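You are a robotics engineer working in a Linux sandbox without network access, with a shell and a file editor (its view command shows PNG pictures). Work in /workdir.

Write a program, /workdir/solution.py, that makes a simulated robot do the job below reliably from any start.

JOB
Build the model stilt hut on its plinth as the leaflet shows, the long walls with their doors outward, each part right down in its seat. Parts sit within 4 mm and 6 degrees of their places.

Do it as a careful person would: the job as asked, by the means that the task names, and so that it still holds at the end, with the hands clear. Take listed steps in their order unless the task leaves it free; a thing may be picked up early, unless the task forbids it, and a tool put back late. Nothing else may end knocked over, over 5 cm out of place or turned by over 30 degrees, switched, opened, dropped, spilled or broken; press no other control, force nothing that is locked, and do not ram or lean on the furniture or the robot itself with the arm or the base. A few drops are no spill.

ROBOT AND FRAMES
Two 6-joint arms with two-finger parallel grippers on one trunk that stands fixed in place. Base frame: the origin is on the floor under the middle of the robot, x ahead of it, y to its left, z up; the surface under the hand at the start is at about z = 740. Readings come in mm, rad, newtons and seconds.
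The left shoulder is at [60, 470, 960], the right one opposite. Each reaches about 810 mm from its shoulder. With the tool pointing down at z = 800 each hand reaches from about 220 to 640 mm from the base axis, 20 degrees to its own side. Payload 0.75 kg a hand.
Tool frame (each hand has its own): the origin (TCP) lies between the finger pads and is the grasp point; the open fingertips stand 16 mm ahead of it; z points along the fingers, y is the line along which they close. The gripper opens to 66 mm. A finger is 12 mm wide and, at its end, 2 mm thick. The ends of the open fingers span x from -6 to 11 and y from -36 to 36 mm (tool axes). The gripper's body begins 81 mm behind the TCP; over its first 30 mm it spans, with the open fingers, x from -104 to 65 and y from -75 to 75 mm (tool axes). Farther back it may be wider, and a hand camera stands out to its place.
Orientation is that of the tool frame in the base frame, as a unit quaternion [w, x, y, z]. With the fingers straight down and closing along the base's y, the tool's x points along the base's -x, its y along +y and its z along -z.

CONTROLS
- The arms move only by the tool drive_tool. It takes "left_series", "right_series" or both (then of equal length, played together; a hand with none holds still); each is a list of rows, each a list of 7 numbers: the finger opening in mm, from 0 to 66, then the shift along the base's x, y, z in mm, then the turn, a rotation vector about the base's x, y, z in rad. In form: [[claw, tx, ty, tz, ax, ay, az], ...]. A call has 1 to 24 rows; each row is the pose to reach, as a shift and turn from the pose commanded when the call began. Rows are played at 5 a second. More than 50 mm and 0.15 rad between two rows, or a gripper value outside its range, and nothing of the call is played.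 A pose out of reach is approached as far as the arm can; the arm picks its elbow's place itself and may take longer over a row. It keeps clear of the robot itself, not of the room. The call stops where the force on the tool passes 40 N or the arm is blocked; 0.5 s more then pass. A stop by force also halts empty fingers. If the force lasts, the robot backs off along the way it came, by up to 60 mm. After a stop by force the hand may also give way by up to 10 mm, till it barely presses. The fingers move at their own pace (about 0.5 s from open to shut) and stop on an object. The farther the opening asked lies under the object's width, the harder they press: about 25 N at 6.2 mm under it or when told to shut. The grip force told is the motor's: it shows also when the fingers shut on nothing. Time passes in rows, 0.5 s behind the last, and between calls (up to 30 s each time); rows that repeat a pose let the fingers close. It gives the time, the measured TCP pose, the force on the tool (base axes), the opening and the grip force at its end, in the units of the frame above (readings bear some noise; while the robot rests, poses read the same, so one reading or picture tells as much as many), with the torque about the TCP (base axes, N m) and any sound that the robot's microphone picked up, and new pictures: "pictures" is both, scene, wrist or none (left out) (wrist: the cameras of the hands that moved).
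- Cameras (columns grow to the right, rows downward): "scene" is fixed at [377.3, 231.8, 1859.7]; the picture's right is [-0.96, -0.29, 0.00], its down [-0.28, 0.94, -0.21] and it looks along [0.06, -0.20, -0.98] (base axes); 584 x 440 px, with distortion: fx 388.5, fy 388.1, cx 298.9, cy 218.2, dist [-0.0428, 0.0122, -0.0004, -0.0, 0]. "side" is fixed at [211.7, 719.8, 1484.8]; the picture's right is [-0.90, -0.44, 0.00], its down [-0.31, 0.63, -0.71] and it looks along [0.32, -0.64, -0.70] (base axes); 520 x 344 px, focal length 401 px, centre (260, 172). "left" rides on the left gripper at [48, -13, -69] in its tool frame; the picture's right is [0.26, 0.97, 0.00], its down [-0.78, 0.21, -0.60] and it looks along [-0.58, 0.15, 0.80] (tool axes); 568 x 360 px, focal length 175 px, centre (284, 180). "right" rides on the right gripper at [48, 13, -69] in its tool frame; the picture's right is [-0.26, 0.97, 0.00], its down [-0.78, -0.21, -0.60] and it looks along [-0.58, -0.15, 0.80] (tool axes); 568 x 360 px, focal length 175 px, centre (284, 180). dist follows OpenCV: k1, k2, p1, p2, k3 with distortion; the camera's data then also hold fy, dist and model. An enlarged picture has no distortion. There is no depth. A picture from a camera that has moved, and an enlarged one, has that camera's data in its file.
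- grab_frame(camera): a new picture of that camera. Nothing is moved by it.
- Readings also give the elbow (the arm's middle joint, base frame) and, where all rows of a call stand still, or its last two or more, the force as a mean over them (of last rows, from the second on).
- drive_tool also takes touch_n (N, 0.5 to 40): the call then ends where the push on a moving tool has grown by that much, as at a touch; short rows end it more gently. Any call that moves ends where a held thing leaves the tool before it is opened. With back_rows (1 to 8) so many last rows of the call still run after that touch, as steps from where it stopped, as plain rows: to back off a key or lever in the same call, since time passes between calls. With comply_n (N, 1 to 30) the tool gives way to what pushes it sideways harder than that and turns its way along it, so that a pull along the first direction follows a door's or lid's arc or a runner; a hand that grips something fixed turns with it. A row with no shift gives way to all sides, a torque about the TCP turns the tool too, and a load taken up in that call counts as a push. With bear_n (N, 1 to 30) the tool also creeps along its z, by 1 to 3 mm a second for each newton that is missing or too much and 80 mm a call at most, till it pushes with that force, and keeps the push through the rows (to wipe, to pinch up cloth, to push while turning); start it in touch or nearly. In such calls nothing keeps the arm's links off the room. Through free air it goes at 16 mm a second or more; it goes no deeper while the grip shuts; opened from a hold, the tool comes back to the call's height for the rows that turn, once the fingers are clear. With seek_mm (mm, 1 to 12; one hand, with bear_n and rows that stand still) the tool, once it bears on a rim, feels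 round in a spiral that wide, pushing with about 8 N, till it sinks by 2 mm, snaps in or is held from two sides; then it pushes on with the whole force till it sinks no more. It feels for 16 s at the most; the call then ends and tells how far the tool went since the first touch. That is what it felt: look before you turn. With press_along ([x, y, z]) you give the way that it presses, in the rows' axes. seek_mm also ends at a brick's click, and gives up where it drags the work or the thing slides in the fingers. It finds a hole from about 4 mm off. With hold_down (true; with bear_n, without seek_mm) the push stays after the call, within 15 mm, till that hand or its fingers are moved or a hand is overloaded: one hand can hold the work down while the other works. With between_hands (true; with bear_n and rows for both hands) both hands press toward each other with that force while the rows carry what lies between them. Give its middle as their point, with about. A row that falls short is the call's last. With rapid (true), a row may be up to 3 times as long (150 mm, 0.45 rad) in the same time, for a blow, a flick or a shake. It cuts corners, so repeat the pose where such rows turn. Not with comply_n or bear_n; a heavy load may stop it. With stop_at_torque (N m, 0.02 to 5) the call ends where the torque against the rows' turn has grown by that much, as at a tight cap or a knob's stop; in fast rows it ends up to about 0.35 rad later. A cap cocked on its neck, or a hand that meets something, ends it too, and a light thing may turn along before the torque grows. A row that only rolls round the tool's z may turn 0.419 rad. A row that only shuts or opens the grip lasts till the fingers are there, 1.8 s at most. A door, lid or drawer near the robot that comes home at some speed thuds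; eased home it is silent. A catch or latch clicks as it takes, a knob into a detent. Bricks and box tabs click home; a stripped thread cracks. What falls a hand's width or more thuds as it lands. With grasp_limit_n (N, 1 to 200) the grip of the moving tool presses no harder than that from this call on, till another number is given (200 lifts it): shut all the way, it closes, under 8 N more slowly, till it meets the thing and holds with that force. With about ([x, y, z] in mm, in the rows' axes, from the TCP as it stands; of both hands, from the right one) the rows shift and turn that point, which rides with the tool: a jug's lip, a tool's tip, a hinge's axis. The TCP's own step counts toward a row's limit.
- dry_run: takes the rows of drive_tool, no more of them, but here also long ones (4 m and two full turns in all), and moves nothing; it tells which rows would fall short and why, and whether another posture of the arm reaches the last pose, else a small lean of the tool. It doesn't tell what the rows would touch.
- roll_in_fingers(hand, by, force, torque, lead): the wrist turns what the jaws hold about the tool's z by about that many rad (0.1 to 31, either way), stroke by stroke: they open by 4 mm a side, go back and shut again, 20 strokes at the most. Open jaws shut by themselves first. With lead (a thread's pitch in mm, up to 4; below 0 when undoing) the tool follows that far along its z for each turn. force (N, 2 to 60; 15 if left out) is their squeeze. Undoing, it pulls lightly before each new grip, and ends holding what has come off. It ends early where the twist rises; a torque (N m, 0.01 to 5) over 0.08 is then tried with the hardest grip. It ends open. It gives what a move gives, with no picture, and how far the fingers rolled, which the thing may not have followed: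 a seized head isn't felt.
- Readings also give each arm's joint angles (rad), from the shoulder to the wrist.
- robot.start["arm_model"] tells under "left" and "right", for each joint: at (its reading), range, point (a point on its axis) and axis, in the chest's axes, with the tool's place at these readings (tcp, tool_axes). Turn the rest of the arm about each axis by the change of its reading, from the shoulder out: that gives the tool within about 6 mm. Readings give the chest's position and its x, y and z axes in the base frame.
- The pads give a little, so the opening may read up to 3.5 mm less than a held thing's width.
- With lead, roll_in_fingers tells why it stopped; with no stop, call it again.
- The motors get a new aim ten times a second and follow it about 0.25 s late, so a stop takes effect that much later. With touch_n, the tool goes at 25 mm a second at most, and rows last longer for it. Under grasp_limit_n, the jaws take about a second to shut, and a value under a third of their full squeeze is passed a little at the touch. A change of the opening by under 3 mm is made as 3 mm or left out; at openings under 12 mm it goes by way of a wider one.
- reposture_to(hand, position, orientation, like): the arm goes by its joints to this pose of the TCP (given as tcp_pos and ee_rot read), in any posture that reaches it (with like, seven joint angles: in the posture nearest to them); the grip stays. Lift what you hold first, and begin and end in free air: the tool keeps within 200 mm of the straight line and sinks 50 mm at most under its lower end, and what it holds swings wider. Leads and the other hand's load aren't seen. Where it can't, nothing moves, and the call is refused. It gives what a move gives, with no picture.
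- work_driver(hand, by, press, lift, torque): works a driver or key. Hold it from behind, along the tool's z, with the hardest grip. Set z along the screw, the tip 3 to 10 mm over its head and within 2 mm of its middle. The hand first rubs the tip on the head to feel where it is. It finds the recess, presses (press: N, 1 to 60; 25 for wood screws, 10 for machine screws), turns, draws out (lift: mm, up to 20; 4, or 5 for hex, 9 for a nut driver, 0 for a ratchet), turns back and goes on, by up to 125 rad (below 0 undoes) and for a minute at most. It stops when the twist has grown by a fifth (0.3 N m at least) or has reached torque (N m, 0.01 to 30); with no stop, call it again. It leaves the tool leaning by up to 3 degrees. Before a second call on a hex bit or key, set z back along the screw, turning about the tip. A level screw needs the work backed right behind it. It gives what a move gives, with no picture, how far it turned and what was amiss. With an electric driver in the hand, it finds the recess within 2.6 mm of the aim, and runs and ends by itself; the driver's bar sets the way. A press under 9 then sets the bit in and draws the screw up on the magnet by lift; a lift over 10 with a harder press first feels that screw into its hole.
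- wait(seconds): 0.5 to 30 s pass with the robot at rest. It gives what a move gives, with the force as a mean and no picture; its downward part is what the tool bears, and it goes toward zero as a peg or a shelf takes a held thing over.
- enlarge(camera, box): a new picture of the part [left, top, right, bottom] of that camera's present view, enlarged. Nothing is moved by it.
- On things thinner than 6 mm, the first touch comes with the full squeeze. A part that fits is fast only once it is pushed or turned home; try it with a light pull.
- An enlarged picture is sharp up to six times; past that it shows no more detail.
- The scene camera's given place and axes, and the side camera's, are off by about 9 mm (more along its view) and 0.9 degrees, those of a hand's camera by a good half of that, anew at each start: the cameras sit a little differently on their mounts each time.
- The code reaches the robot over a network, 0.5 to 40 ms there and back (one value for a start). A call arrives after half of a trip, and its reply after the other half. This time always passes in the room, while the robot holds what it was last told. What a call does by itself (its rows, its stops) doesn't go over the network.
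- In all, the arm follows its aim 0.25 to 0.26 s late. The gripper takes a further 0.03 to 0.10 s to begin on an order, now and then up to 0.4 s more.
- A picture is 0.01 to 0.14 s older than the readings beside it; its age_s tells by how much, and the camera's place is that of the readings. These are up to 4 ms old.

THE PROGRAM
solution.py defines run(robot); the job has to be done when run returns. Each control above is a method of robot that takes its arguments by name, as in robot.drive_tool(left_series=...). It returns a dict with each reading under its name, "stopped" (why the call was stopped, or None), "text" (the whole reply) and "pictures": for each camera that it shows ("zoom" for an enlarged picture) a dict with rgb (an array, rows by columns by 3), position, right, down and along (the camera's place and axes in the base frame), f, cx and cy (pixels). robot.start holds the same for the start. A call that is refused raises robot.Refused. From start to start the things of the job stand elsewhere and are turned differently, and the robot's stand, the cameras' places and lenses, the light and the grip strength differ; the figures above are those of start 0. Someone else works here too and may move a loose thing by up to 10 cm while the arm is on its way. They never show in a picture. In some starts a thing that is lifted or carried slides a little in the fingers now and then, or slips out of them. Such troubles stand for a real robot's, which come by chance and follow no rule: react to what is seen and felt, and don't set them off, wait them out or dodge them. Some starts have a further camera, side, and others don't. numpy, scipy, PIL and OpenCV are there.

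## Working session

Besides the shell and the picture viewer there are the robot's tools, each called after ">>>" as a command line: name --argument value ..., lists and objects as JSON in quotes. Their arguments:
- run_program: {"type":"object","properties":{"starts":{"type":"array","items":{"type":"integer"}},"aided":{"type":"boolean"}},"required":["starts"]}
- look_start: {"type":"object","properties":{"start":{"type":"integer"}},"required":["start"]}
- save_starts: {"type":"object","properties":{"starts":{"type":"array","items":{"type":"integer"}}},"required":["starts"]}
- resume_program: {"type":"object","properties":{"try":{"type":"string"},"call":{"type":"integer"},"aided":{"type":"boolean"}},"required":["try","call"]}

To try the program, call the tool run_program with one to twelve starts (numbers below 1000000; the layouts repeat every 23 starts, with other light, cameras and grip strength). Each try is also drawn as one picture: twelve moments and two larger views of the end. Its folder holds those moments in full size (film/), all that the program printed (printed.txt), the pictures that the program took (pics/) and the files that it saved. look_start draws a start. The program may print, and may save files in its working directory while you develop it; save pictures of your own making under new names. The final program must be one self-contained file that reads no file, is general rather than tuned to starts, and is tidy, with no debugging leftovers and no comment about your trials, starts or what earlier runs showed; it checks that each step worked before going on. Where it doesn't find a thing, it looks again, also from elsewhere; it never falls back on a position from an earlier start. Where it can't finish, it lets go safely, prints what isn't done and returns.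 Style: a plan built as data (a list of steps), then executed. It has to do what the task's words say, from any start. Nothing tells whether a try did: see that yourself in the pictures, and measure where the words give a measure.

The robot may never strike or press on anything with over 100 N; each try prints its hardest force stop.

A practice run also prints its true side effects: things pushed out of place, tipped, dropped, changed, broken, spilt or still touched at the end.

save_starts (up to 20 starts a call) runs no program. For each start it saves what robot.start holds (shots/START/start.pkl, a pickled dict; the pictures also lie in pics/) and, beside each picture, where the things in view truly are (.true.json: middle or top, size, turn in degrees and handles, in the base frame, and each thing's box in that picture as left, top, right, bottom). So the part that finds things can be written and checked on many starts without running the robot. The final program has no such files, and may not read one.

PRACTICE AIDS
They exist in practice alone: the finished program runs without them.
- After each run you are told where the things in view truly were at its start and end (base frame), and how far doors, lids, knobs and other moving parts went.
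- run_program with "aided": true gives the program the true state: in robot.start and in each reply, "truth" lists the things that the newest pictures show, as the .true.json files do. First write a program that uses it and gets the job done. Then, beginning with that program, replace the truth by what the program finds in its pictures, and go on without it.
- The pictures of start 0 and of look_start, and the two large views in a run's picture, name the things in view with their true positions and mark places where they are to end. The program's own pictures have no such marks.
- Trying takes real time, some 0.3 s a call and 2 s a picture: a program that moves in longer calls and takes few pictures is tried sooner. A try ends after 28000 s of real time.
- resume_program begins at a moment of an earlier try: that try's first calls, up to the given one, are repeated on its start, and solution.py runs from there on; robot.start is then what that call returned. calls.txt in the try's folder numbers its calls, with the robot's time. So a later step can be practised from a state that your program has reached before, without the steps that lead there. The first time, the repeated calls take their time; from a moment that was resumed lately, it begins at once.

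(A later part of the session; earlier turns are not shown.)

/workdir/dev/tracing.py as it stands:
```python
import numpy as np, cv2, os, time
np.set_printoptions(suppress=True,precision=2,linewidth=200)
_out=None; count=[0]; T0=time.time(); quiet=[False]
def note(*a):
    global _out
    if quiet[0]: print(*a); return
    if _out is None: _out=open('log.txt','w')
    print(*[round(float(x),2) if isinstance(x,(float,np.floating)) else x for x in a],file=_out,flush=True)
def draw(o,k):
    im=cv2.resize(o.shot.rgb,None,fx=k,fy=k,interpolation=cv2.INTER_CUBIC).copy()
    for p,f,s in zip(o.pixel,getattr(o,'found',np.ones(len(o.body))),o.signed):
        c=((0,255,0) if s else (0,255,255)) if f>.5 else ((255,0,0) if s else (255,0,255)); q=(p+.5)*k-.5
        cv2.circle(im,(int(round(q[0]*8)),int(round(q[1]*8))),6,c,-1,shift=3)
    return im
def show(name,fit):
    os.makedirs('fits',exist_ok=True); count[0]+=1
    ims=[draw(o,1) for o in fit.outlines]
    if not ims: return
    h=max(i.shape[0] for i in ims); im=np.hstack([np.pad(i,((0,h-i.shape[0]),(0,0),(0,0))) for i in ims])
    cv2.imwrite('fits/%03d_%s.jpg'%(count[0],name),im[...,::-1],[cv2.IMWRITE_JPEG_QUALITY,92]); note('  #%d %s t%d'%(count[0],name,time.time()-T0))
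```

```bash
cd /workdir; cat dev/m4_vision.py dev/m5_find.py
```

```text
from m2_solid import *
# ---------------------------------------------------------------- fitting shapes to pictures

DARK_LEVEL = 20.0
PALETTE = np.array(list(COLOURS.values()), float)


class Shot:
    """A picture without distortion and the frame of the camera that took it."""

    def __init__(self, picture, frame):
        self.frame, self.rgb = frame, picture["rgb"]
        self.f, self.centre = picture["f"], np.array([picture["cx"], picture["cy"]]) - 0.5
        self.size = np.array(self.rgb.shape[1::-1])
        self.slopes = {}

    def pixels(self, points):
        """Pixels of points given in the camera's own axes."""
        return self.centre + self.f * points[..., :2] / np.maximum(points[..., 2:], 1e-3)

    def project(self, points):
        return self.pixels(apply(inverse(self.frame.world), points))

    def rays(self, pixels):
        return np.c_[(pixels - self.centre) / self.f, np.ones(len(pixels))]

    def on_level(self, pixels, z):
        camera = self.frame.world
        rays = self.rays(np.atleast_2d(pixels)) @ camera[:3, :3].T
        return camera[:3, 3] + rays * ((z - camera[2, 3]) / rays[:, 2])[:, None]

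    def holds(self, pixels, margin=0.0):
        return ((pixels >= margin) & (pixels <= self.size - 1 - margin)).all(-1)

    def slope(self, blur):
        """The change of tone along the columns and along the rows, and the brightness."""
        if blur not in self.slopes:
            soft = cv2.GaussianBlur(self.rgb.astype(np.float32), (0, 0), blur) + DARK_LEVEL
            gain = (1.2 + 2.0 * blur) / 8
            self.slopes[blur] = [cv2.Sobel(soft, -1, dx, 1 - dx, scale=gain) / soft for dx in (1, 0)]
            self.slopes[blur].append(cv2.cvtColor(soft, cv2.COLOR_RGB2GRAY))
        return self.slopes[blur]


def look_up(image, pixels):
    grid = pixels.astype(np.float32)
    return cv2.remap(image, grid[..., 0], grid[..., 1], cv2.INTER_LINEAR, borderMode=cv2.BORDER_CONSTANT)


class Hits:
    """What the rays through some pixels meet first."""

    def __init__(self, shot, bodies, pixels):
        count, camera = len(pixels), shot.frame.world
        rays = shot.rays(pixels)
        heading = unit(rays)
        self.depth, self.normal = np.full(count, np.inf), np.zeros((count, 3))
        self.body, self.solid, self.material = (np.full(count, UNKNOWN) for _ in range(3))
        self.round, self.drawn = np.zeros(count, bool), np.ones(count, bool)
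        for b, body in enumerate(bodies):
            world = body.world
            eye = inverse(world) @ camera
            near = self.toward(heading @ eye[:3, :3].T, eye[:3, 3], body.shape)
            if not len(near):
                continue
            local = rays[near] @ eye[:3, :3].T
            local_heading = unit(local)
            for s, solid in enumerate(body.shape.solids):
                some = self.toward(local_heading, eye[:3, 3], solid)
                if not len(some):
                    continue
                rate = local[some] @ solid.normals.T
                at = (solid.offsets - solid.normals @ eye[:3, 3]) / np.where(abs(rate) < 1e-12, 1e-12, rate)
                entries = np.where(rate < 0, at, -np.inf)
                face, entry = entries.argmax(1), entries.max(1)
                hit = (entry > 0) & (entry < np.where(rate >= 0, at, np.inf).min(1)) & (entry < self.depth[near[some]])
                rows = near[some[hit]]
                self.depth[rows], self.body[rows], self.solid[rows] = entry[hit], b, s
                self.material[rows], self.round[rows], self.drawn[rows] = solid.material, solid.round, bool(solid.edges)
                self.normal[rows] = solid.normals[face[hit]] @ world[:3, :3].T
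        light = 0.63 + 0.37 * self.normal[:, 2]
        self.tone = np.log(PALETTE[self.material] * light[:, None] + DARK_LEVEL)

    @staticmethod
    def toward(heading, eye, thing):
        way = thing.middle - eye
        clear = way @ way - thing.radius ** 2
        return np.flatnonzero(heading @ way > math.sqrt(clear)) if clear > 0 else np.arange(len(heading))


class Outline:
    """Points on the visible edges of some bodies, with the change of tone expected across each."""

    def __init__(self, shot, bodies, others=(), spacing=4.0):
        self.shot, self.bodies = shot, list(bodies)
        camera = shot.frame.world
        columns = [self.sample(b, body, camera, spacing) for b, body in enumerate(self.bodies) if body.shape.drawn]
        body, solid, piece, along, local, seen, across = (np.concatenate(c) for c in zip(*columns))
        pixel, count = shot.pixels(seen), len(body)
        hits = Hits(shot, self.bodies + [o for o in others if o not in self.bodies],
                    np.vstack([pixel - 1.5 * across, pixel + 1.5 * across]))
        a, b = slice(0, count), slice(count, None)
        slack = 0.6 + 8 * seen[:, 2] / shot.f
        own = [(hits.body[i] == body) & (hits.solid[i] == solid) for i in (a, b)]
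        hidden = [~mine & (hits.depth[i] < seen[:, 2] - slack) for mine, i in zip(own, (a, b))]
        alike = hits.material[a] == hits.material[b]
        flush = ((hits.normal[a] * hits.normal[b]).sum(1) > 0.9) & alike
        keep = (own[0] | own[1]) & ~hidden[0] & ~hidden[1] & ~flush & hits.drawn[a] & hits.drawn[b]
        known = (hits.material[a] != UNKNOWN) & (hits.material[b] != UNKNOWN)
        change = hits.tone[b] - hits.tone[a]
        colour = np.log(PALETTE[hits.material[b]] / PALETTE[hits.material[a]])
        contrast = np.maximum(3 * np.linalg.norm(colour - colour.mean(1, keepdims=True), axis=1),
                              np.minimum(np.linalg.norm(change, axis=1), np.linalg.norm(colour, axis=1)))
        signed = known & ~alike & (contrast > 0.7)
        keep &= ~(known & (np.maximum(PALETTE[hits.material[a], 0], PALETTE[hits.material[b], 0]) < 80) & (hits.body[a] != hits.body[b]))
        self.body, self.piece, self.along, self.local = body[keep], piece[keep], along[keep], local[keep]
        self.seen, self.pixel, self.across = seen[keep], pixel[keep], across[keep]
        self.change, self.signed = change[keep], signed[keep]
        self.weight = np.where(signed, 1.0, np.where(alike, 0.4, 0.6))[keep]

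    def sample(self, index, body, camera, spacing):
        shape, shot = body.shape, self.shot
        view = inverse(camera) @ body.world
        way = inverse(view)[:3, 3] - shape.start
        left, right = (way * shape.left).sum(1) > 0, (way * shape.right).sum(1) > 0
        pieces = np.flatnonzero(np.where(shape.soft, left != right, left | right))
        first, last = apply(view, shape.start[pieces]), apply(view, shape.start[pieces] + shape.step[pieces])
        p, q = shot.pixels(first), shot.pixels(last)
        inside = (first[:, 2] > 8) & (last[:, 2] > 8) & (shot.holds(p) | shot.holds(q))
        pieces, run = pieces[inside], (q - p)[inside]
        length = np.linalg.norm(run, axis=1)
        ends = np.cumsum(length)
        marks = np.arange(spacing / 2, ends[-1] if len(ends) else 0, spacing)
        which = np.searchsorted(ends, marks)
        along = 1 - (ends[which] - marks) / length[which]
        piece = pieces[which]
        local = shape.start[piece] + along[:, None] * shape.step[piece]
        seen = apply(view, local)
        across = unit(run[which])[:, ::-1] * (1, -1)
        keep = shot.holds(shot.pixels(seen), 3)
        return [c[keep] for c in (np.full(len(piece), index), shape.owner[piece], piece, along, local, seen, across)]

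    def motion(self, free):
        """How each point moves in the picture with the twists of the free frames: points x 2 x twists."""
        camera, count = self.shot.frame.world, len(self.body)
        x, y, z = self.seen.T
        lens = self.shot.f / z[:, None, None] * np.stack([np.c_[np.ones(count), np.zeros(count), -x / z],
                                                          np.c_[np.zeros(count), np.ones(count), -y / z]], 1)
        out = np.zeros((count, 2, 6 * len(free)))
        for i, frame in enumerate(free):
            sign = np.array([int(b.rides_on(frame)) - int(self.shot.frame.rides_on(frame)) for b in self.bodies])
            rows = np.flatnonzero(sign[self.body])
            if len(rows):
                view = inverse(frame.world) @ camera
                shift = sign[self.body[rows], None, None] * lens[rows] @ view[:3, :3].T
                out[rows, :, 6 * i:6 * i + 3] = shift
                out[rows, :, 6 * i + 3:6 * i + 6] = np.cross(apply(view, self.seen[rows])[:, None], shift)
        return out

    def response(self, pixels, blur, rows=slice(None)):
        """How much the picture at these pixels (points x tries x 2) looks like each point's edge."""
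        by_column, by_row, _ = self.shot.slope(blur)
        across = self.across[rows, None].astype(np.float32)
        step = look_up(by_column, pixels), look_up(by_row, pixels)
        change = step[0] * across[..., :1] + step[1] * across[..., 1:]
        askew = step[0] * across[..., 1:] - step[1] * across[..., :1]
        size2 = np.einsum("ijk,ijk->ij", change, change) + 1e-9
        size = np.sqrt(size2) * (size2 / (size2 + np.einsum("ijk,ijk->ij", askew, askew))) ** 2
        stress = lambda c: c - 0.6 * c.mean(-1, keepdims=True)
        stressed = stress(change)
        match = np.einsum("ijk,ik->ij", stressed, unit(stress(self.change[rows])).astype(np.float32))
        match /= np.sqrt(np.einsum("ijk,ijk->ij", stressed, stressed)) + 1e-9
        return size * np.where(self.signed[rows, None], np.clip(0.35 + 0.75 * match, 0, 1) ** 2, 1.0)

    def find_edges(self, reach):
        """Notes the likeliest edges across each point, within reach pixels."""
        offsets = np.arange(-reach - 1, reach + 2, dtype=float)
        self.offset, self.strength = np.zeros((len(self.body), 3)), np.zeros((len(self.body), 3))
        if not len(self.body):
            return
        pixels = self.pixel[:, None] + offsets[:, None] * self.across[:, None]
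        relative = self.response(pixels, 0.9)
        step = relative * look_up(self.shot.slope(0.9)[2], pixels)
        before, at, after = step[:, :-2], step[:, 1:-1], step[:, 2:]
        peaks = np.where((at > before) & (at >= after), relative[:, 1:-1], 0)
        best = np.argsort(-peaks, axis=1)[:, :3]
        before, at, after, peaks = (np.take_along_axis(v, best, 1) for v in (before, at, after, peaks))
        between = 0.5 * (after - before) / (2 * at - before - after + 1e-9)
        self.offset = offsets[1:-1][best] + np.clip(between, -0.5, 0.5)
        self.strength = saturate(peaks) * np.sqrt(peaks / (peaks[:, :1] + 1e-9))


def saturate(response):
    return response ** 2 / (response ** 2 + 0.1 ** 2)


class Fit:
    """Moves the free frames (frame: covariance of its present pose) till the bodies' edges lie on the pictures'."""

    NOISE = 2.5

    def __init__(self, views, free, others=(), spacing=4.0):
        self.views, self.others, self.spacing = views, list(others), spacing
        self.free = list(free)
        self.origin = [f.local.copy() for f in self.free]
        self.prior = np.zeros((6 * len(free),) * 2)
        for i, frame in enumerate(self.free):
            self.prior[6 * i:6 * i + 6, 6 * i:6 * i + 6] = np.linalg.inv(free[frame])
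        self.information, self.outlines = self.prior, []

    def moved(self):
        return np.concatenate([twist_between(o, f.local) for o, f in zip(self.origin, self.free)] + [[]])

    def move(self, twists):
        for frame, twist in zip(self.free, twists.reshape(-1, 6)):
            frame.local = frame.local @ nudge(twist)

    def trace(self, spacing):
        outlines = [Outline(shot, bodies, self.others, spacing) for shot, bodies in self.views]
        return [o for o in outlines if len(o.body)]

    def search(self, blurs=(6.0, 3.0), tries=700, points=260):
        """Tries many poses drawn from the prior, drawing nearer to the best ones."""
        random = np.random.default_rng(0)
        outlines = self.trace(2 * self.spacing)
        total = sum(len(o.body) for o in outlines)
        if total < 10:
            return self
        rows = [np.flatnonzero(random.random(len(o.body)) < points * o.weight / (0.7 * total)) for o in outlines]
        sets = [(o, r, o.motion(self.free)[r]) for o, r in zip(outlines, rows) if len(r)]
        root, moved = np.linalg.cholesky(np.linalg.inv(self.prior)), self.moved()
        mean, cover = np.linalg.solve(root, moved), np.eye(len(root))
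        for blur in np.repeat(blurs, 3):
            draws = random.multivariate_normal(mean, cover, tries, method="cholesky")
            draws[0] = mean
            twists = draws @ root.T - moved
            score = -0.002 * points * np.square(draws).sum(1)
            for o, r, motion in sets:
                pixels = o.pixel[r, None] + (motion @ twists.T).transpose(0, 2, 1)
                response = o.response(pixels, float(blur), r)
                score += o.weight[r] @ (response / (response + 0.25))
            best = draws[np.argsort(-score)[:tries // 20]]
            mean, cover = best[:tries // 100].mean(0), 0.85 * np.cov(best.T) + 0.15 * cover
        self.move(root @ mean - moved)
        return self

    def settle(self, reaches=(10, 4)):
        """Pulls the edges onto the nearest like edges of the pictures, ever more choosily."""
        for reach in reaches:
            self.outlines = self.trace(self.spacing)
            if not self.outlines:
                break
            for o in self.outlines:
                o.find_edges(reach)
            slope = np.vstack([np.einsum("ij,ijk->ik", o.across, o.motion(self.free)) for o in self.outlines])
            offset, strength, weight = (np.concatenate([getattr(o, a) for o in self.outlines])
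                                        for a in ("offset", "strength", "weight"))
            moved, twists = self.moved(), np.zeros(slope.shape[1])
            for width in np.geomspace(max(reach / 2, 1.0), max(reach / 8, 0.9), 9):
                error = offset - (slope @ twists)[:, None]
                belief = strength * np.exp(-0.5 * (error / width) ** 2)
                belief *= (weight / (belief.sum(1) + 0.15) / self.NOISE ** 2)[:, None]
                self.information = self.prior + slope.T @ (slope * belief.sum(1)[:, None])
                twists = np.linalg.solve(self.information, slope.T @ (belief * offset).sum(1) - self.prior @ moved)
            self.move(twists)
            error = offset - (slope @ twists)[:, None]
            found = np.minimum(1, 1.25 * (strength * np.exp(-0.5 * (error / 1.3) ** 2)).max(1))
            for o, part in zip(self.outlines, np.split(found, np.cumsum([len(o.body) for o in self.outlines]))):
                o.found = part
        return self

    def support(self, *bodies):
        """The share of these bodies' edges that the pictures show, and the number of points behind it."""
        found = total = 0.0
        for o in self.outlines:
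            weight = o.weight ** 2 * np.array([b in bodies for b in o.bodies])[o.body]
            found, total = found + weight @ o.found, total + weight.sum()
        return found / (total + 1e-9), total

    def covariance(self, frame):
        i = 6 * self.free.index(frame)
        return np.linalg.inv(self.information)[i:i + 6, i:i + 6]

    def evidence(self, frame, floor):
        """The pose of a free frame and its covariance as the pictures alone give them, no surer than the floor."""
        i = 6 * self.free.index(frame)
        both, prior = np.linalg.inv(self.covariance(frame)), self.prior[i:i + 6, i:i + 6]
        covariance = np.linalg.inv(both - 0.999 * prior)
        return frame.local @ nudge(covariance @ prior @ self.moved()[i:i + 6] * 0.999), covariance + floor
from m3_kit import *
from m4_vision import *
# ---------------------------------------------------------------- finding things in a picture


def camera_pose(picture):
    axes = np.array([picture["right"], picture["down"], picture["along"]]).T
    return pose(picture["position"], Rotation.from_matrix(axes).as_matrix())


def stitch(whole, tiles):
    """One large picture from enlarged parts of a view, all as bright as the whole view."""
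    f = max(tile["f"] for tile in tiles)
    spans = [(np.array([[0, 0], t["rgb"].shape[1::-1]]) - (t["cx"], t["cy"])) * f / t["f"] for t in tiles]
    low, high = np.floor(np.min(spans, (0, 1))), np.ceil(np.max(spans, (0, 1)))
    size = tuple(int(n) for n in high - low)

    def lay(picture, layer):
        scale = f / picture["f"]
        shift = -low - 0.5 - scale * (np.array([picture["cx"], picture["cy"]]) - 0.5)
        return cv2.warpAffine(layer, np.c_[scale * np.eye(2), shift], size, flags=cv2.INTER_CUBIC)

    guide = lay(whole, whole["rgb"])
    rgb, best = guide.copy(), np.zeros(size[::-1], np.uint8)
    for tile in tiles:
        rows, columns = np.indices(tile["rgb"].shape[:2])
        depth = np.minimum(np.minimum(rows, rows[::-1]), np.minimum(columns, columns[:, ::-1]))
        laid, inner = lay(tile, tile["rgb"]), lay(tile, np.clip(depth - 2, 0, 255).astype(np.uint8))
        fair = (inner > 0) & (guide[..., 1] > 40)
        gain = np.median(guide[fair][::7] / (laid[fair][::7] + 0.5), axis=0) if fair.any() else 1.0
        rgb[inner > best] = np.clip(laid[inner > best] * gain, 0, 255)
        best = np.maximum(best, inner)
    return dict(rgb=rgb, f=f, cx=-low[0], cy=-low[1])


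def tint_of(colour):
    """Redness, blueness and brightness, as logarithms."""
    log = np.log(np.asarray(colour, np.float32) + DARK_LEVEL)
    return np.stack([log[..., 0] - log[..., 1], log[..., 2] - log[..., 1], log[..., 1]], -1)


class Tints:
    """How much each pixel of a shot looks like each material, from -1 to 1, judged against the table's colour."""

    def __init__(self, shot, distance):
        self.shot, self.maps = shot, {}
        self.step = max(1, round(1.6 * shot.f / distance))
        tint = tint_of(cv2.resize(shot.rgb, None, fx=1 / self.step, fy=1 / self.step, interpolation=cv2.INTER_AREA))
        spots = shot.project([(x, y, TABLE_Z) for x in range(320, 800, 10) for y in range(-520, 520, 10)])
        cells = self.cells(spots[shot.holds(spots, 4)], tint.shape)
        v, u = np.indices(tint.shape[:2], np.float32) / tint.shape[1] - 0.4
        terms = np.stack([np.ones_like(u), u, v, u * u, u * v, v * v], -1)
        samples, at, trend = tint[cells], terms[cells], np.zeros((6, 3))
        greyish = (abs(samples[:, :2] - tint_of(PALETTE[0])[:2]).max(1) < 0.13) & (samples[:, 2] > 4.3)
        level = np.median(samples[greyish], axis=0) if greyish.any() else tint_of(PALETTE[0])
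        for width in (0.05, 0.035, 0.025, 0.02):
            weight = np.exp(-0.5 * np.square((samples - level - at @ trend) / (width, width, 4 * width)).sum(1))[:, None]
            trend = np.linalg.solve(at.T @ (weight * at) + 0.1 * np.eye(6), at.T @ (weight * (samples - level)))
        self.tint = tint - level - terms @ trend.astype(np.float32)
        self.unlike_table = self.misfit(0, 0.025, 0.6, 0.05)
        self.open = np.ones(tint.shape[:2], np.float32)
        self.maps[MATERIALS.index("white")] = self.whiteness()

    def cells(self, pixels, shape):
        cells = np.rint((pixels + 0.5) / self.step - 0.5).astype(int)
        return np.clip(cells[..., 1], 0, shape[0] - 1), np.clip(cells[..., 0], 0, shape[1] - 1)

    def misfit(self, material, width, shade, shine):
        own = tint_of(PALETTE[material]) - tint_of(PALETTE[0])
        gap = self.tint - own
        width = width + 0.2 * norm(own[:2])
        too_far = np.maximum(0, np.maximum(gap[..., 2] - shine, -gap[..., 2] - shade))
        return (gap[..., 0] ** 2 + gap[..., 1] ** 2) / width ** 2 + (too_far / 0.06) ** 2

    def whiteness(self):
        """White is brighter than the table or, in the shade, warmer than the table's shadows."""
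        red, blue, bright = self.tint.transpose(2, 0, 1)
        apart = (red - blue + np.where(bright > 0, 0.6, 0.14) * bright - 0.04) / 0.035
        plain = np.minimum((0.3 - (red - blue) - 0.3 * np.maximum(bright, 0)) / 0.05, (0.12 - abs(red + blue + 0.02)) / 0.04)
        return np.clip(np.minimum(np.maximum(apart, -0.6), np.minimum(plain, (bright + 0.9) / 0.2)), -1, 1)

    def likeness(self, material):
        if material not in self.maps:
            misfit = self.misfit(material, 0.05, 0.75, 0.2 if PALETTE[material, 1] > 100 else 0.4)
            self.maps[material] = np.clip(np.minimum(1.2 - misfit / 4, (self.unlike_table - misfit - 1) / 3), -1, 1)
        return self.maps[material]

    def cover(self, bodies):
        """Leaves out the pixels that these bodies account for."""
        self.open[:] = 1
        for body in bodies:
            view = inverse(self.shot.frame.world) @ body.world
            for solid in body.shape.solids:
                corners = apply(view, solid.corners)
                if corners[:, 2].min() > 5:
                    cells = np.rint((self.shot.pixels(corners) + 0.5) / self.step - 0.5).astype(np.int32)
                    cv2.fillConvexPoly(self.open, cv2.convexHull(cells), 0)

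    def read(self, materials, pixels):
        """Likeness at pixels (tries x points x 2) to the material of each point; 0 where nothing can be told."""
        rows, columns = self.cells(pixels, self.tint.shape)
        out = np.zeros(rows.shape, np.float32)
        for material in np.unique(materials):
            some = materials == material
            out[:, some] = self.likeness(material)[rows[:, some], columns[:, some]]
        return out * self.open[rows, columns] * self.shot.holds(pixels)

    def table_pose(self):
        """The pose of the table top, from the near side of the largest patch of its colour."""
        bare = cv2.morphologyEx((self.unlike_table < 3).astype(np.uint8), cv2.MORPH_OPEN, np.ones((3, 3)))
        _, labels, stats, _ = cv2.connectedComponentsWithStats(bare, connectivity=4)
        rows, columns = np.nonzero(labels == 1 + stats[1:, cv2.CC_STAT_AREA].argmax())
        points = self.shot.on_level((np.c_[columns, rows] + 0.5) * self.step - 0.5, TABLE_Z)
        yaw = (cv2.minAreaRect(points[:, :2].astype(np.float32))[2] * DEG + math.pi / 4) % (math.pi / 2) - math.pi / 4
        low, high = np.percentile(points @ rot_z(yaw), (0.1, 99.9), axis=0)
        return upright(0, 0, TABLE_Z, yaw) @ pose((low[0] + SHAPES["table"].high[0], (low[1] + high[1]) / 2, 0))


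class Stamp:
    """The pixels that a body covers in a shot and those just round it, with their materials."""

    def __init__(self, shot, body, others=(), count=500):
        self.anchor = shot.project(apply(body.world, body.shape.core))
        corners = shot.project(apply(body.world, body.shape.corners))
        low, high = corners.min(0), corners.max(0)
        pitch = math.sqrt(cv2.contourArea(cv2.convexHull(corners.astype(np.float32))) / count * 2.5) + 1e-3
        pitch = max(pitch, (high - low).max() / 60)
        grid = np.stack(np.meshgrid(*(np.arange(a - 2.2 * pitch, b + 2.2 * pitch, pitch) for a, b in zip(low, high))), -1)
        pixels = grid.reshape(-1, 2)
        alone = Hits(shot, [body], pixels)
        hits = Hits(shot, [body] + [o for o in others if o is not body], pixels) if others else alone
        inside = (hits.body == 0) & (shot.holds(pixels) if others else True)
        self.in_view = inside.sum() / ((alone.body == 0).sum() + 1e-9)
        self.materials = hits.material[inside]
        counts = np.bincount(self.materials, minlength=1)
        self.main, self.weights = counts.argmax(), 1 / np.sqrt(counts[self.materials] + 0.1 * counts.max())
        round_it = cv2.dilate(inside.reshape(grid.shape[:2]).astype(np.uint8), np.ones((3, 3))).ravel() > 0
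        self.inner, self.outer = pixels[inside] - self.anchor, pixels[round_it & (hits.material <= 0)] - self.anchor

    def scores(self, tints, anchors):
        """How well the colours fit with the body's middle at these pixels."""
        inner = tints.read(self.materials, anchors[:, None] + self.inner)
        outer = tints.read(np.full(len(self.outer), self.main), anchors[:, None] + self.outer)
        return inner @ self.weights / (self.weights.sum() + 1e-9) - np.maximum(outer, 0).sum(1) / (len(self.outer) + 1e-9)


def likely_poses(tints, kind, rests, spots, count):
    """The poses whose colours fit best, of a thing in any of these resting poses with its middle over any of these spots."""
    shot, shape, found = tints.shot, SHAPES[kind], []
    promise = cv2.dilate(cv2.blur(tints.likeness(shape.solids[0].material) * tints.open, (3, 3)), np.ones((11, 11)))
    for rest in rests:
        middle = apply(rest, shape.core)
        points = np.c_[spots, np.full(len(spots), middle[2])]
        anchors = shot.project(points)
        hopeful = (promise[tints.cells(anchors, promise.shape)] > 0.4) & shot.holds(anchors)
        points, anchors = points[hopeful], anchors[hopeful]
        blocks = np.unique(points[:, :2] // 130, axis=0, return_inverse=True)[1].ravel()
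        turns = int(np.clip(2 * math.pi * norm(np.ptp(apply(rest, shape.corners), axis=0)[:2]) / 16, 16, 48)) // 4 * 4
        needed = turns // 2 if kind in TWOFOLD and rest[2, 2] > 0.99 else turns
        for block, turn in itertools.product(np.unique(blocks), range(needed)):
            rows = np.flatnonzero(blocks == block)
            centred = upright(0, 0, 0, 2 * math.pi * turn / turns) @ shifted(rest, -middle)
            stamp = Stamp(shot, Body(kind, shape, shifted(centred, points[rows].mean(0))), count=250)
            scores = stamp.scores(tints, anchors[rows])
            found += [(scores[i], shifted(centred, points[rows[i]])) for i in np.argsort(-scores)[:12] if scores[i] > 0.1]
    found.sort(key=lambda item: -item[0])
    kept = []
    for score, place in found:
        rivals = [other for other in kept if norm(apply(other, shape.core) - apply(place, shape.core)) < 0.4 * shape.radius]
        if len(rivals) < 4 and all(norm(other[:3, :3] - place[:3, :3]) > 0.7 for other in rivals):
            kept.append(place)
            if len(kept) == count:
                break
    return kept
```

```bash
cd /workdir; cat dev/m6_arm.py dev/m7_site.py
```

```text
from m5_find import *
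# ---------------------------------------------------------------- one arm

UPPER_ARM, FOREARM, HAND_LENGTH = np.array([59.4, 0, 300]), 300.1, 199.9
LOWEST = np.array([-3.05, -1.815, 0.46, -3.05, -1.83, -3.05])
HIGHEST = np.array([3.05, 1.22, 3.1, 3.05, 2.2, 3.05])
WIDEST = 66.0
STIFFNESS = np.array([43.0, 265, 227, 10, 37, 10.4])


def finger_shape(side):
    mirrored = lambda outline, z: [(x, side * y, z) for x, y in outline]
    tip = mirrored(rectangle(-2.6, 7.3, 0.2, 1.75), 16)
    root = [(-16.1, 3.8), (15.9, 2.0), (15.5, 19.2), (-13.3, 19.2)]
    behind = [mirrored(rectangle(-18, 18, 0, 22), -22), mirrored(rectangle(-26, 26, 0, 42), -81)]
    return Shape([Solid([tip, mirrored(root, -24)], "black", round_=True), Solid(behind, "black", drawn=False)])


class Kinematics:
    """Joint angles to tool poses and back, in the frame of the shoulder."""

    def __init__(self, side):
        self.sign = -side

    def links(self, q):
        s = self.sign
        upper = rot_z(s * q[0]) @ rot_y(q[1])
        fore = upper @ rot_y(q[2])
        wrist = fore @ rot_z(s * q[3])
        tool = wrist @ rot_y(q[4]) @ rot_z(s * q[5])
        elbow = upper @ UPPER_ARM
        centre = elbow + FOREARM * fore[:, 2]
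        axes = np.array([s * UP, upper[:, 1], upper[:, 1], s * fore[:, 2], wrist[:, 1], s * tool[:, 2]])
        return pose(centre + HAND_LENGTH * tool[:, 2], tool), axes, np.array([0 * UP, 0 * UP, elbow, centre, centre, centre])

    def forward(self, q):
        return self.links(q)[0]

    def jacobian(self, q):
        tool, axes, pivots = self.links(q)
        return np.vstack([np.cross(axes, tool[:3, 3] - pivots).T, axes.T])

    def backward(self, tools):
        """Joint angles for tool poses (... x 4 x 4); out of reach, the elbow's lies under its range."""
        centre = tools[..., :3, 3] - HAND_LENGTH * tools[..., :3, 2]
        upper, crook = norm(UPPER_ARM), math.atan2(UPPER_ARM[0], UPPER_ARM[2])
        cosine = (np.square(centre).sum(-1) - upper ** 2 - FOREARM ** 2) / (2 * upper * FOREARM)
        bend = np.arccos(np.clip(cosine, -1, 1))
        swing = np.arctan2(centre[..., 1], centre[..., 0])
        lift = (np.arctan2(np.hypot(centre[..., 0], centre[..., 1]), centre[..., 2])
                - np.arctan2(FOREARM * np.sin(bend), upper + FOREARM * np.cos(bend)) - crook)
        c, s, pitch = np.cos(swing), np.sin(swing), lift + bend + crook
        fore = np.stack([np.stack([c * np.cos(pitch), s * np.cos(pitch), -np.sin(pitch)], -1), np.stack([-s, c, 0 * c], -1),
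                         np.stack([c * np.sin(pitch), s * np.sin(pitch), np.cos(pitch)], -1)], -2)
        w = fore @ tools[..., :3, :3]
        return np.stack([self.sign * swing, lift, bend + crook, self.sign * np.arctan2(w[..., 1, 2], w[..., 0, 2]),
                         np.arccos(np.clip(w[..., 2, 2], -1, 1)), self.sign * np.arctan2(w[..., 2, 1], -w[..., 2, 0])], -1)


class Calibration:
    """The true joint zeros, shoulder pose and camera mount, fitted to where the hand camera saw itself."""

    SPREAD = np.r_[[0.008] * 3, [0.03] * 3, 14, 14, 1.5, 0.005, 0.005, 0.009, [5.0] * 3, [0.007] * 3]

    def __init__(self, kinematics, shoulder, mount):
        self.kinematics, self.given_shoulder, self.given_mount = kinematics, shoulder, mount
        self.sightings, self.covariance = [], np.diag(self.SPREAD ** 2)
        self.adopt(np.zeros(18))

    def adopt(self, errors):
        self.errors, self.zero = errors, errors[:6]
        self.shoulder, self.mount = self.given_shoulder @ nudge(errors[6:12]), self.given_mount @ nudge(errors[12:])

    def tool(self, q):
        return self.shoulder @ self.kinematics.forward(q + self.zero)

    def joints(self, tools):
        return self.kinematics.backward(inverse(self.shoulder) @ tools) - self.zero

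    def camera(self, q):
        """The camera's pose and how its twist depends on the errors; for q None, its pose on the tool."""
        if q is None:
            return self.mount, np.eye(18)[12:]
        tool, axes, pivots = self.kinematics.links(q + self.zero)
        camera = tool @ self.mount
        turning = lambda axes, pivots: np.c_[np.cross(axes, camera[:3, 3] - pivots) @ camera[:3, :3], axes @ camera[:3, :3]]
        slope = np.vstack([turning(axes, pivots), np.c_[camera[:3, :3], np.zeros((3, 3))], turning(np.eye(3), 0), np.eye(6)])
        return self.shoulder @ camera, slope.T

    def doubt(self, q):
        slope = self.camera(q)[1]
        return slope @ self.covariance @ slope.T

    def learn(self, q, seen, covariance):
        self.sightings = self.sightings[:8] + self.sightings[8:][-40:] + [(q, seen, np.linalg.inv(covariance))]
        for rounds in range(3):
            information = np.diag(self.SPREAD ** -2.0)
            pull = -information @ self.errors
            for q, seen, weight in self.sightings:
                camera, slope = self.camera(q)
                miss = twist_between(camera, seen)
                weight = weight / (1 + miss @ weight @ miss / 20 * (rounds > 0))
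                information, pull = information + slope.T @ weight @ slope, pull + slope.T @ weight @ miss
            self.covariance = np.linalg.inv(information)
            self.adopt(self.errors + self.covariance @ pull)


class Slack:
    """How far each joint's command has to lead it, either way, before it moves: six middles and six half widths."""

    JERK = np.array([0.0018, 0.0013, 0.0018, 0.0016, 0.0014, 0.0018])

    def __init__(self):
        self.state = np.array([0, -0.015, -0.005, 0, -0.002, 0, 0.003, 0.012, 0.007, 0.003, 0.004, 0.003])
        self.covariance = np.diag([0.006 ** 2] * 6 + [0.003 ** 2] * 6)

    def lead(self, ways):
        return self.state[:6] + ways * np.maximum(self.state[6:], 0.001)

    def leads(self, ways, present):
        """The leads that move joints these ways; the others keep their present ones, short of moving."""
        return np.where(ways, self.lead(ways), np.clip(present, self.lead(-0.85), self.lead(0.85)))

    def loosen(self, jacobian, change):
        """Grows the doubt with a change of the commands: loads vary, and the point that the motors aim at wanders."""
        aim, turn = np.linalg.inv(jacobian)[:, :3], norm(change[:5])
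        self.covariance[:6, :6] += aim @ aim.T * min(0.045 * norm(jacobian[:3] @ change), 2.0)
        self.covariance += np.diag([0.0003 ** 2 + (0.005 * turn) ** 2] * 6 + [0.0001 ** 2 + (0.0015 * turn) ** 2] * 6)

    def learn(self, ways, lag, moved):
        """Takes in by how much the joints lagged behind their commands at the end of a move."""
        went = abs(moved) > 0.0013
        ways = np.where(went, np.sign(moved), ways)
        for j in sorted(np.flatnonzero(ways), key=lambda j: not went[j]):
            row = np.eye(12)[j] + ways[j] * np.eye(12)[6 + j]
            miss = lag[j] - row @ self.state
            if went[j] or miss * ways[j] > 0:
                gain = self.covariance @ row / (row @ self.covariance @ row + self.JERK[j] ** 2)
                self.state += gain * miss
                self.covariance -= went[j] * np.outer(gain, row @ self.covariance)


class Arm:
    def __init__(self, robot, name):
        self.robot, self.name, self.side = robot, name, 1 if name == "left" else -1
        self.kinematics, self.slack = Kinematics(self.side), Slack()
        self.shoulder = pose((60, 470 * self.side, 960))
        self.command, self.opening = self.read_pose(robot.start), WIDEST
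        mount = inverse(self.command) @ camera_pose(robot.start["pictures"][name])
        self.truth = Calibration(self.kinematics, self.shoulder, mount)
        self.hand, self.bias = Frame(np.eye(4)), np.eye(4)
        self.camera = Frame(mount, self.hand)
        self.fingers = [Body("finger", finger_shape(s), np.eye(4), self.hand) for s in BOTH]
        self.read(robot.start)

    def read_pose(self, reply):
        w, x, y, z = reply[self.name + "_ee_rot"]
        return pose(reply[self.name + "_tcp_pos"], Rotation.from_quat([x, y, z, w]).as_matrix())

    def read(self, reply):
        """Takes the joint angles from a reply, refined by the finer reading of the tool's place."""
        q = np.delete(reply[self.name + "_joint angles"], 2)
        miss = gap_between(self.shoulder @ self.kinematics.forward(q), self.read_pose(reply))
        weight = 1 / np.array([0.1] * 3 + [0.0013] * 3)
        slope = self.kinematics.jacobian(q) * weight[:, None]
        self.q = q + np.linalg.solve(slope.T @ slope + np.eye(6) / 0.0007 ** 2, slope.T @ (miss * weight))
        self.width, self.reply = reply[self.name + "_grip_width"], reply
        self.update()

    def update(self):
        self.hand.local, self.camera.local = self.truth.tool(self.q) @ self.bias, self.truth.mount
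        for side, finger in zip(BOTH, self.fingers):
            finger.local = pose((0, side * self.width / 2, 0))

    def joints(self, tools):
        return self.truth.joints(tools @ inverse(self.bias))

    @property
    def commanded(self):
        return self.kinematics.backward(inverse(self.shoulder) @ self.command)

    def send(self, commands, **options):
        """Plays joint commands as rows, with more rows between those that lie too far apart."""
        tools, last = [], self.commanded
        self.slack.loosen(self.kinematics.jacobian(commands[-1]), commands[-1] - last)
        for q in commands:
            gap = gap_between(self.kinematics.forward(last), self.kinematics.forward(q))
            count = math.ceil(max(norm(gap[:3]) / 44, norm(gap[3:]) / 0.13, 0.1))
            tools += [self.shoulder @ self.kinematics.forward(step) for step in np.linspace(last, q, count + 1)[1:]]
            last = q
        while tools:
            batch, tools = tools[:24], tools[24:]
            rows = [[float(self.opening), *map(float, gap_between(self.command, tool))] for tool in batch]
            reply = self.robot.drive_tool(**{self.name + "_series": rows}, **options)
            self.read(reply)
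            self.command = batch[-1]
            if reply["stopped"]:
                self.command = self.read_pose(reply)
                return reply["stopped"]
        return None

    def follow(self, path, learn=True, hold=0):
        """Moves through joint angles, each joint's command leading it by its slack."""
        start, at, ways, present, commands = self.q, self.q, np.zeros(6), self.commanded - self.q, []
        for q in path:
            moving = abs(q - at) > 0.0007
            ways, at = np.where(moving, np.sign(q - at), ways), np.where(moving, q, at)
            commands.append(q + self.slack.leads(ways, present))
        stopped = self.send(commands + [commands[-1]] * hold)
        if learn and not stopped:
            self.slack.learn(ways, commands[-1] - self.q, self.q - start if len(path) < 5 else ways)
        return stopped

    def creep(self, goal, point, care, learn=True):
        """One short step toward a pose, by only those joints whose jerk costs less than it gains; care weighs the misses."""
        now, slope = self.hand.world, self.kinematics.jacobian(self.q + self.truth.zero)
        slope[:3] += np.cross(slope[3:].T, now[:3, :3] @ point).T
        miss = np.r_[apply(goal, point) - apply(now, point), gap_between(now, goal)[3:]] * care
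        slope, present, options = slope * care[:, None], self.commanded - self.q, []
        for used in itertools.product((0, 1), repeat=6):
            step = np.linalg.lstsq(slope * used, miss, rcond=None)[0] * used
            crossing = self.slack.leads(np.sign(step), present) - present
            jerks = used * (np.square(self.slack.JERK) + np.square(0.2 * crossing))
            options.append((np.square(miss - slope @ step).sum() + np.square(slope).sum(0) @ jerks, step))
        step = min(options, key=lambda option: option[0])[1]
        return self.follow([self.q + step], learn) if step.any() else None

    def repost(self, q):
        """Goes to a posture by the robot's own means, after which the commanded pose is known exactly."""
        tool = self.shoulder @ self.kinematics.forward(q)
        x, y, z, w = Rotation.from_matrix(tool[:3, :3]).as_quat()
        self.read(self.robot.reposture_to(hand=self.name, position=tool[:3, 3].tolist(), orientation=[w, x, y, z],
                                          like=np.insert(q, 2, 0).tolist()))
        self.command = tool
from m6_arm import *
from tracing import note, show  # dev
# ---------------------------------------------------------------- what stands where

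STANDING = [upright(0, 0, TABLE_Z)]


def planar(body, shift, turn, rise=0.05, lean=0.05):
    """Covariance, in a body's own axes, of sliding and turning on a level surface."""
    axes = np.kron(np.eye(2), body.world[:3, :3])
    return axes.T @ spread(shift, turn, rise, lean) @ axes


def footprint(body):
    return cv2.convexHull(apply(body.world, body.shape.corners)[:, :2].astype(np.float32))


class Site:
    """The table and the things on it, as the cameras show them."""

    def __init__(self, robot):
        self.robot, self.lenses = robot, robot.start["pictures"]
        self.scene = Frame(camera_pose(self.lenses["scene"]))
        self.table = Body("table", SHAPES["table"], upright(570, 0, TABLE_Z))
        self.things = []

    def named(self, *kinds):
        return [thing for thing in self.things if thing.name in kinds]

    @property
    def plinth(self):
        return self.named("plinth")[0]

    def enlarge(self, camera, middle, zoom):
        size = np.array(self.lenses[camera]["rgb"].shape[1::-1])
        part = np.rint(size / zoom).astype(int)
        corner = np.clip(np.rint(middle - part / 2).astype(int), 0, size - part)
        return self.robot.enlarge(camera=camera, box=[*corner.tolist(), *(corner + part).tolist()])["pictures"]["zoom"]

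    def overview(self):
        """A sharp picture of the whole table from the scene camera, and its tints."""
        whole = self.robot.grab_frame(camera="scene")["pictures"]["scene"]
        shot, distance = Shot(whole, self.scene), norm(self.scene.world[:3, 3] - self.table.world[:3, 3])
        zoom = float(np.clip(distance / shot.f, 2, 3.5))
        area = [(x, y, 0) for x in range(-340, 341, 20) for y in range(-700, 701, 20)]
        wanted = shot.project(apply(self.table.world, area + [(x, y, 260) for x in (200, 280) for y in range(-300, 301, 20)]))
        pitch = 0.9 * shot.size / zoom
        wanted = wanted[shot.holds(wanted)]
        cells = np.unique((wanted - wanted.min(0)) // pitch, axis=0)
        tiles = [self.enlarge("scene", wanted.min(0) + (cell + 0.5) * pitch, zoom) for cell in cells]
        shot = Shot(stitch(whole, tiles), self.scene)
        return shot, Tints(shot, distance)

    def spots(self, pitch):
        grid = [(x, y, 0) for x in range(-304, 305, pitch) for y in range(-604, 605, pitch)]
        return apply(self.table.world, grid)[:, :2]

    def rate(self, tints, body, shift=4.0, turn=6.0):
        """Fits a body to the picture and tells how well its edges and colours agree, up to 2."""
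        others = [thing for thing in self.things if thing is not body] + [self.table]
        fit = Fit([(tints.shot, [body])], {body: planar(body, shift, turn)}, others).search((3.0,), 300, 150).settle((6, 3))
        stamp = Stamp(tints.shot, body, others)
        return (fit.support(body)[0] + float(stamp.scores(tints, stamp.anchor[None])[0])) * min(1.0, 0.3 + stamp.in_view)

    def find(self, tints, kind, count, rests=STANDING, least=0.85):
        """Adds up to so many things of a kind that the picture shows and no known thing accounts for."""
        while count > 0:
            tints.cover(self.things)
            places = likely_poses(tints, kind, rests, self.spots(8 if kind == "plinth" else 4), 5 + 3 * count)
            taken = self.adopt(tints, [Body(kind, SHAPES[kind], place) for place in places], count, least)
            count = count - taken if taken else 0

    def adopt(self, tints, hopefuls, count, least, **freedom):
        rated = sorted(((self.rate(tints, body, **freedom), body) for body in hopefuls), key=lambda item: -item[0])
        note(hopefuls and hopefuls[0].name, [(round(r, 2), *b.world[:2, 3].round().astype(int).tolist()) for r, b in rated[:count + 2]])  # dev
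        taken = 0
        for rating, body in rated:
            if rating > max(least, 0.7 * rated[0][0]) and taken < count and not self.clashes(body):
                self.things.append(body)
                body.rating = rating  # dev
                taken += 1
        return taken

    def clashes(self, body):
        """Whether a body would stand where another one stands."""
        own = footprint(body)
        return any(cv2.intersectConvexConvex(own, footprint(other))[0] > 0.15 * cv2.contourArea(own)
                   for other in self.things if other is not body and not body.rides_on(other))

    def find_leaflet(self, shot):
        """Tries the stand all along the back of the table and keeps the place where its rim shows best."""
        leaflet = Body("leaflet", SHAPES["leaflet"], self.table.world @ upright(90, 0, 0))
        corners = leaflet.shape.solids[0].corners[[0, 3, 7, 4]]
        rim = np.concatenate([np.linspace(a, b, 40)[2:-2] for a, b in zip(corners, np.roll(corners, -1, 0))]).reshape(4, -1, 3)
        places = [self.table.world @ upright(x, y, 0, yaw * DEG)
                  for x in range(20, 170, 5) for y in range(-250, 251, 6) for yaw in range(-6, 7, 2)]
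        pixels = shot.project(np.einsum("nij,skj->nski", np.array(places), np.c_["-1", rim, np.ones((4, 36, 1))])[..., :3])
        across = unit(pixels[:, :, -1:] - pixels[:, :, :1])[..., ::-1] * (1, -1)
        slopes = [look_up(image, pixels.reshape(len(places), -1, 2)).reshape(-1, 4, 36, 3) for image in shot.slope(3.0)[:2]]
        change = np.linalg.norm(slopes[0] * across[..., :1] + slopes[1] * across[..., 1:], axis=-1)
        scores = np.sqrt((change / (change + 0.1)).mean(2) + 0.05).sum(1)
        results = []
        for i in np.argsort(-scores)[:12]:
            leaflet.local = places[i]
            fit = Fit([(shot, [leaflet])], {leaflet: planar(leaflet, 4, 1)}, self.things + [self.table]).settle((8, 4))
            results.append((fit.support(leaflet)[0] + scores[i], leaflet.local))
        note("leaflet", [(round(float(r), 2), *m[:2, 3].round().tolist()) for r, m in results[:5]])  # dev
        leaflet.local = max(results, key=lambda item: item[0])[1]
        self.things.append(leaflet)

    def level_camera(self, shot):
        """Corrects the scene camera's height and lean by the known sizes of the things, which all stand on the table."""
        things = [thing for thing in self.things if thing.name != "leaflet"]
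        free = {thing: planar(thing, 15, 2) for thing in things if thing.parent is None}
        free[self.scene] = planar(self.scene, 0.1, 0.01, 10, 0.7)
        Fit([(shot, things)], free, self.things + [self.table]).settle((6, 3, 3))

    def first_survey(self):
        shot, tints = self.overview()
        self.table.local = tints.table_pose()
        for kind in ("plinth", "rack"):
            self.find(tints, kind, 1)
        self.level_camera(shot)
        self.table.local = tints.table_pose()
        self.find_leaflet(shot)
        for rack in self.named("rack"):
            stilts = [Body("stilt", SHAPES["stilt"], pose((46 * i, 0, RACK_FLOOR)), rack) for i in range(-2, 3)]
            for stilt in stilts:
                stilt.home = stilt.local
            self.adopt(tints, stilts, KIT["stilt"], 0.7, shift=0.5, turn=0.1)
        for kind, count in KIT.items():
            if kind != "stilt":
                self.find(tints, kind, count)
        self.level_camera(shot)
        self.table.local = tints.table_pose()
        show("survey", Fit([(shot, self.things + [self.table])], {}).settle((3,)))  # dev

    def hand_shot(self, arm, target=None, zoom=1.0):
        """A picture from a hand's camera, enlarged round a point if one is given."""
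        if target is None:
            return Shot(self.robot.grab_frame(camera=arm.name)["pictures"][arm.name], arm.camera)
        middle = Shot(self.lenses[arm.name], arm.camera).project(target)
        return Shot(self.enlarge(arm.name, middle, zoom), arm.camera)

    def sight_fingers(self, arm):
        """Finds how the camera sits on the hand from the outline of the fingers."""
        shot = self.hand_shot(arm, apply(arm.hand.world, (0, 0, 0)), 2.0)
        free = {arm.camera: arm.truth.doubt(None) + spread(0.3, 0.1)}
        fit = Fit([(shot, arm.fingers)], free, [self.table]).search((12.0, 6.0, 3.0)).settle((8, 4, 3))
        support = fit.support(*arm.fingers)[0]
        show("fingers", fit)  # dev
        if support > 0.6:
            arm.truth.learn(None, *fit.evidence(arm.camera, spread(0.15, 0.1)))
        arm.update()
        return support > 0.6

    def sight_room(self, arm):
        """Finds where a hand truly is from the things that its camera sees."""
        shot, best = self.hand_shot(arm), (0.0, None)
        things, doubt = [thing for thing in self.things if thing.name != "leaflet"], arm.truth.doubt(arm.q) + spread(1, 0.3)
        given, random = arm.camera.world, np.random.default_rng(1)
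        for attempt in range(8):
            shot.frame = Frame(given @ nudge(random.multivariate_normal(np.zeros(6), doubt) * (attempt > 0)))
            fit = Fit([(shot, things)], {shot.frame: doubt}, self.things + arm.fingers + [self.table])
            support, count = fit.search((8.0, 5.0, 3.0)).settle((10, 4, 3)).support(*things)
            if support > best[0] and count > 60:
                best = support, fit.evidence(shot.frame, spread(0.4, 0.08))
            if best[0] > 0.68:
                break
        show("room", fit)  # dev
        note("room", attempt, round(best[0], 2), best[1] and twist_between(given, best[1][0]) * [1, 1, 1, 57, 57, 57])  # dev
        if best[0] > 0.55:
            arm.truth.learn(arm.q, *best[1])
        arm.update()
        return best[0] > 0.55
```

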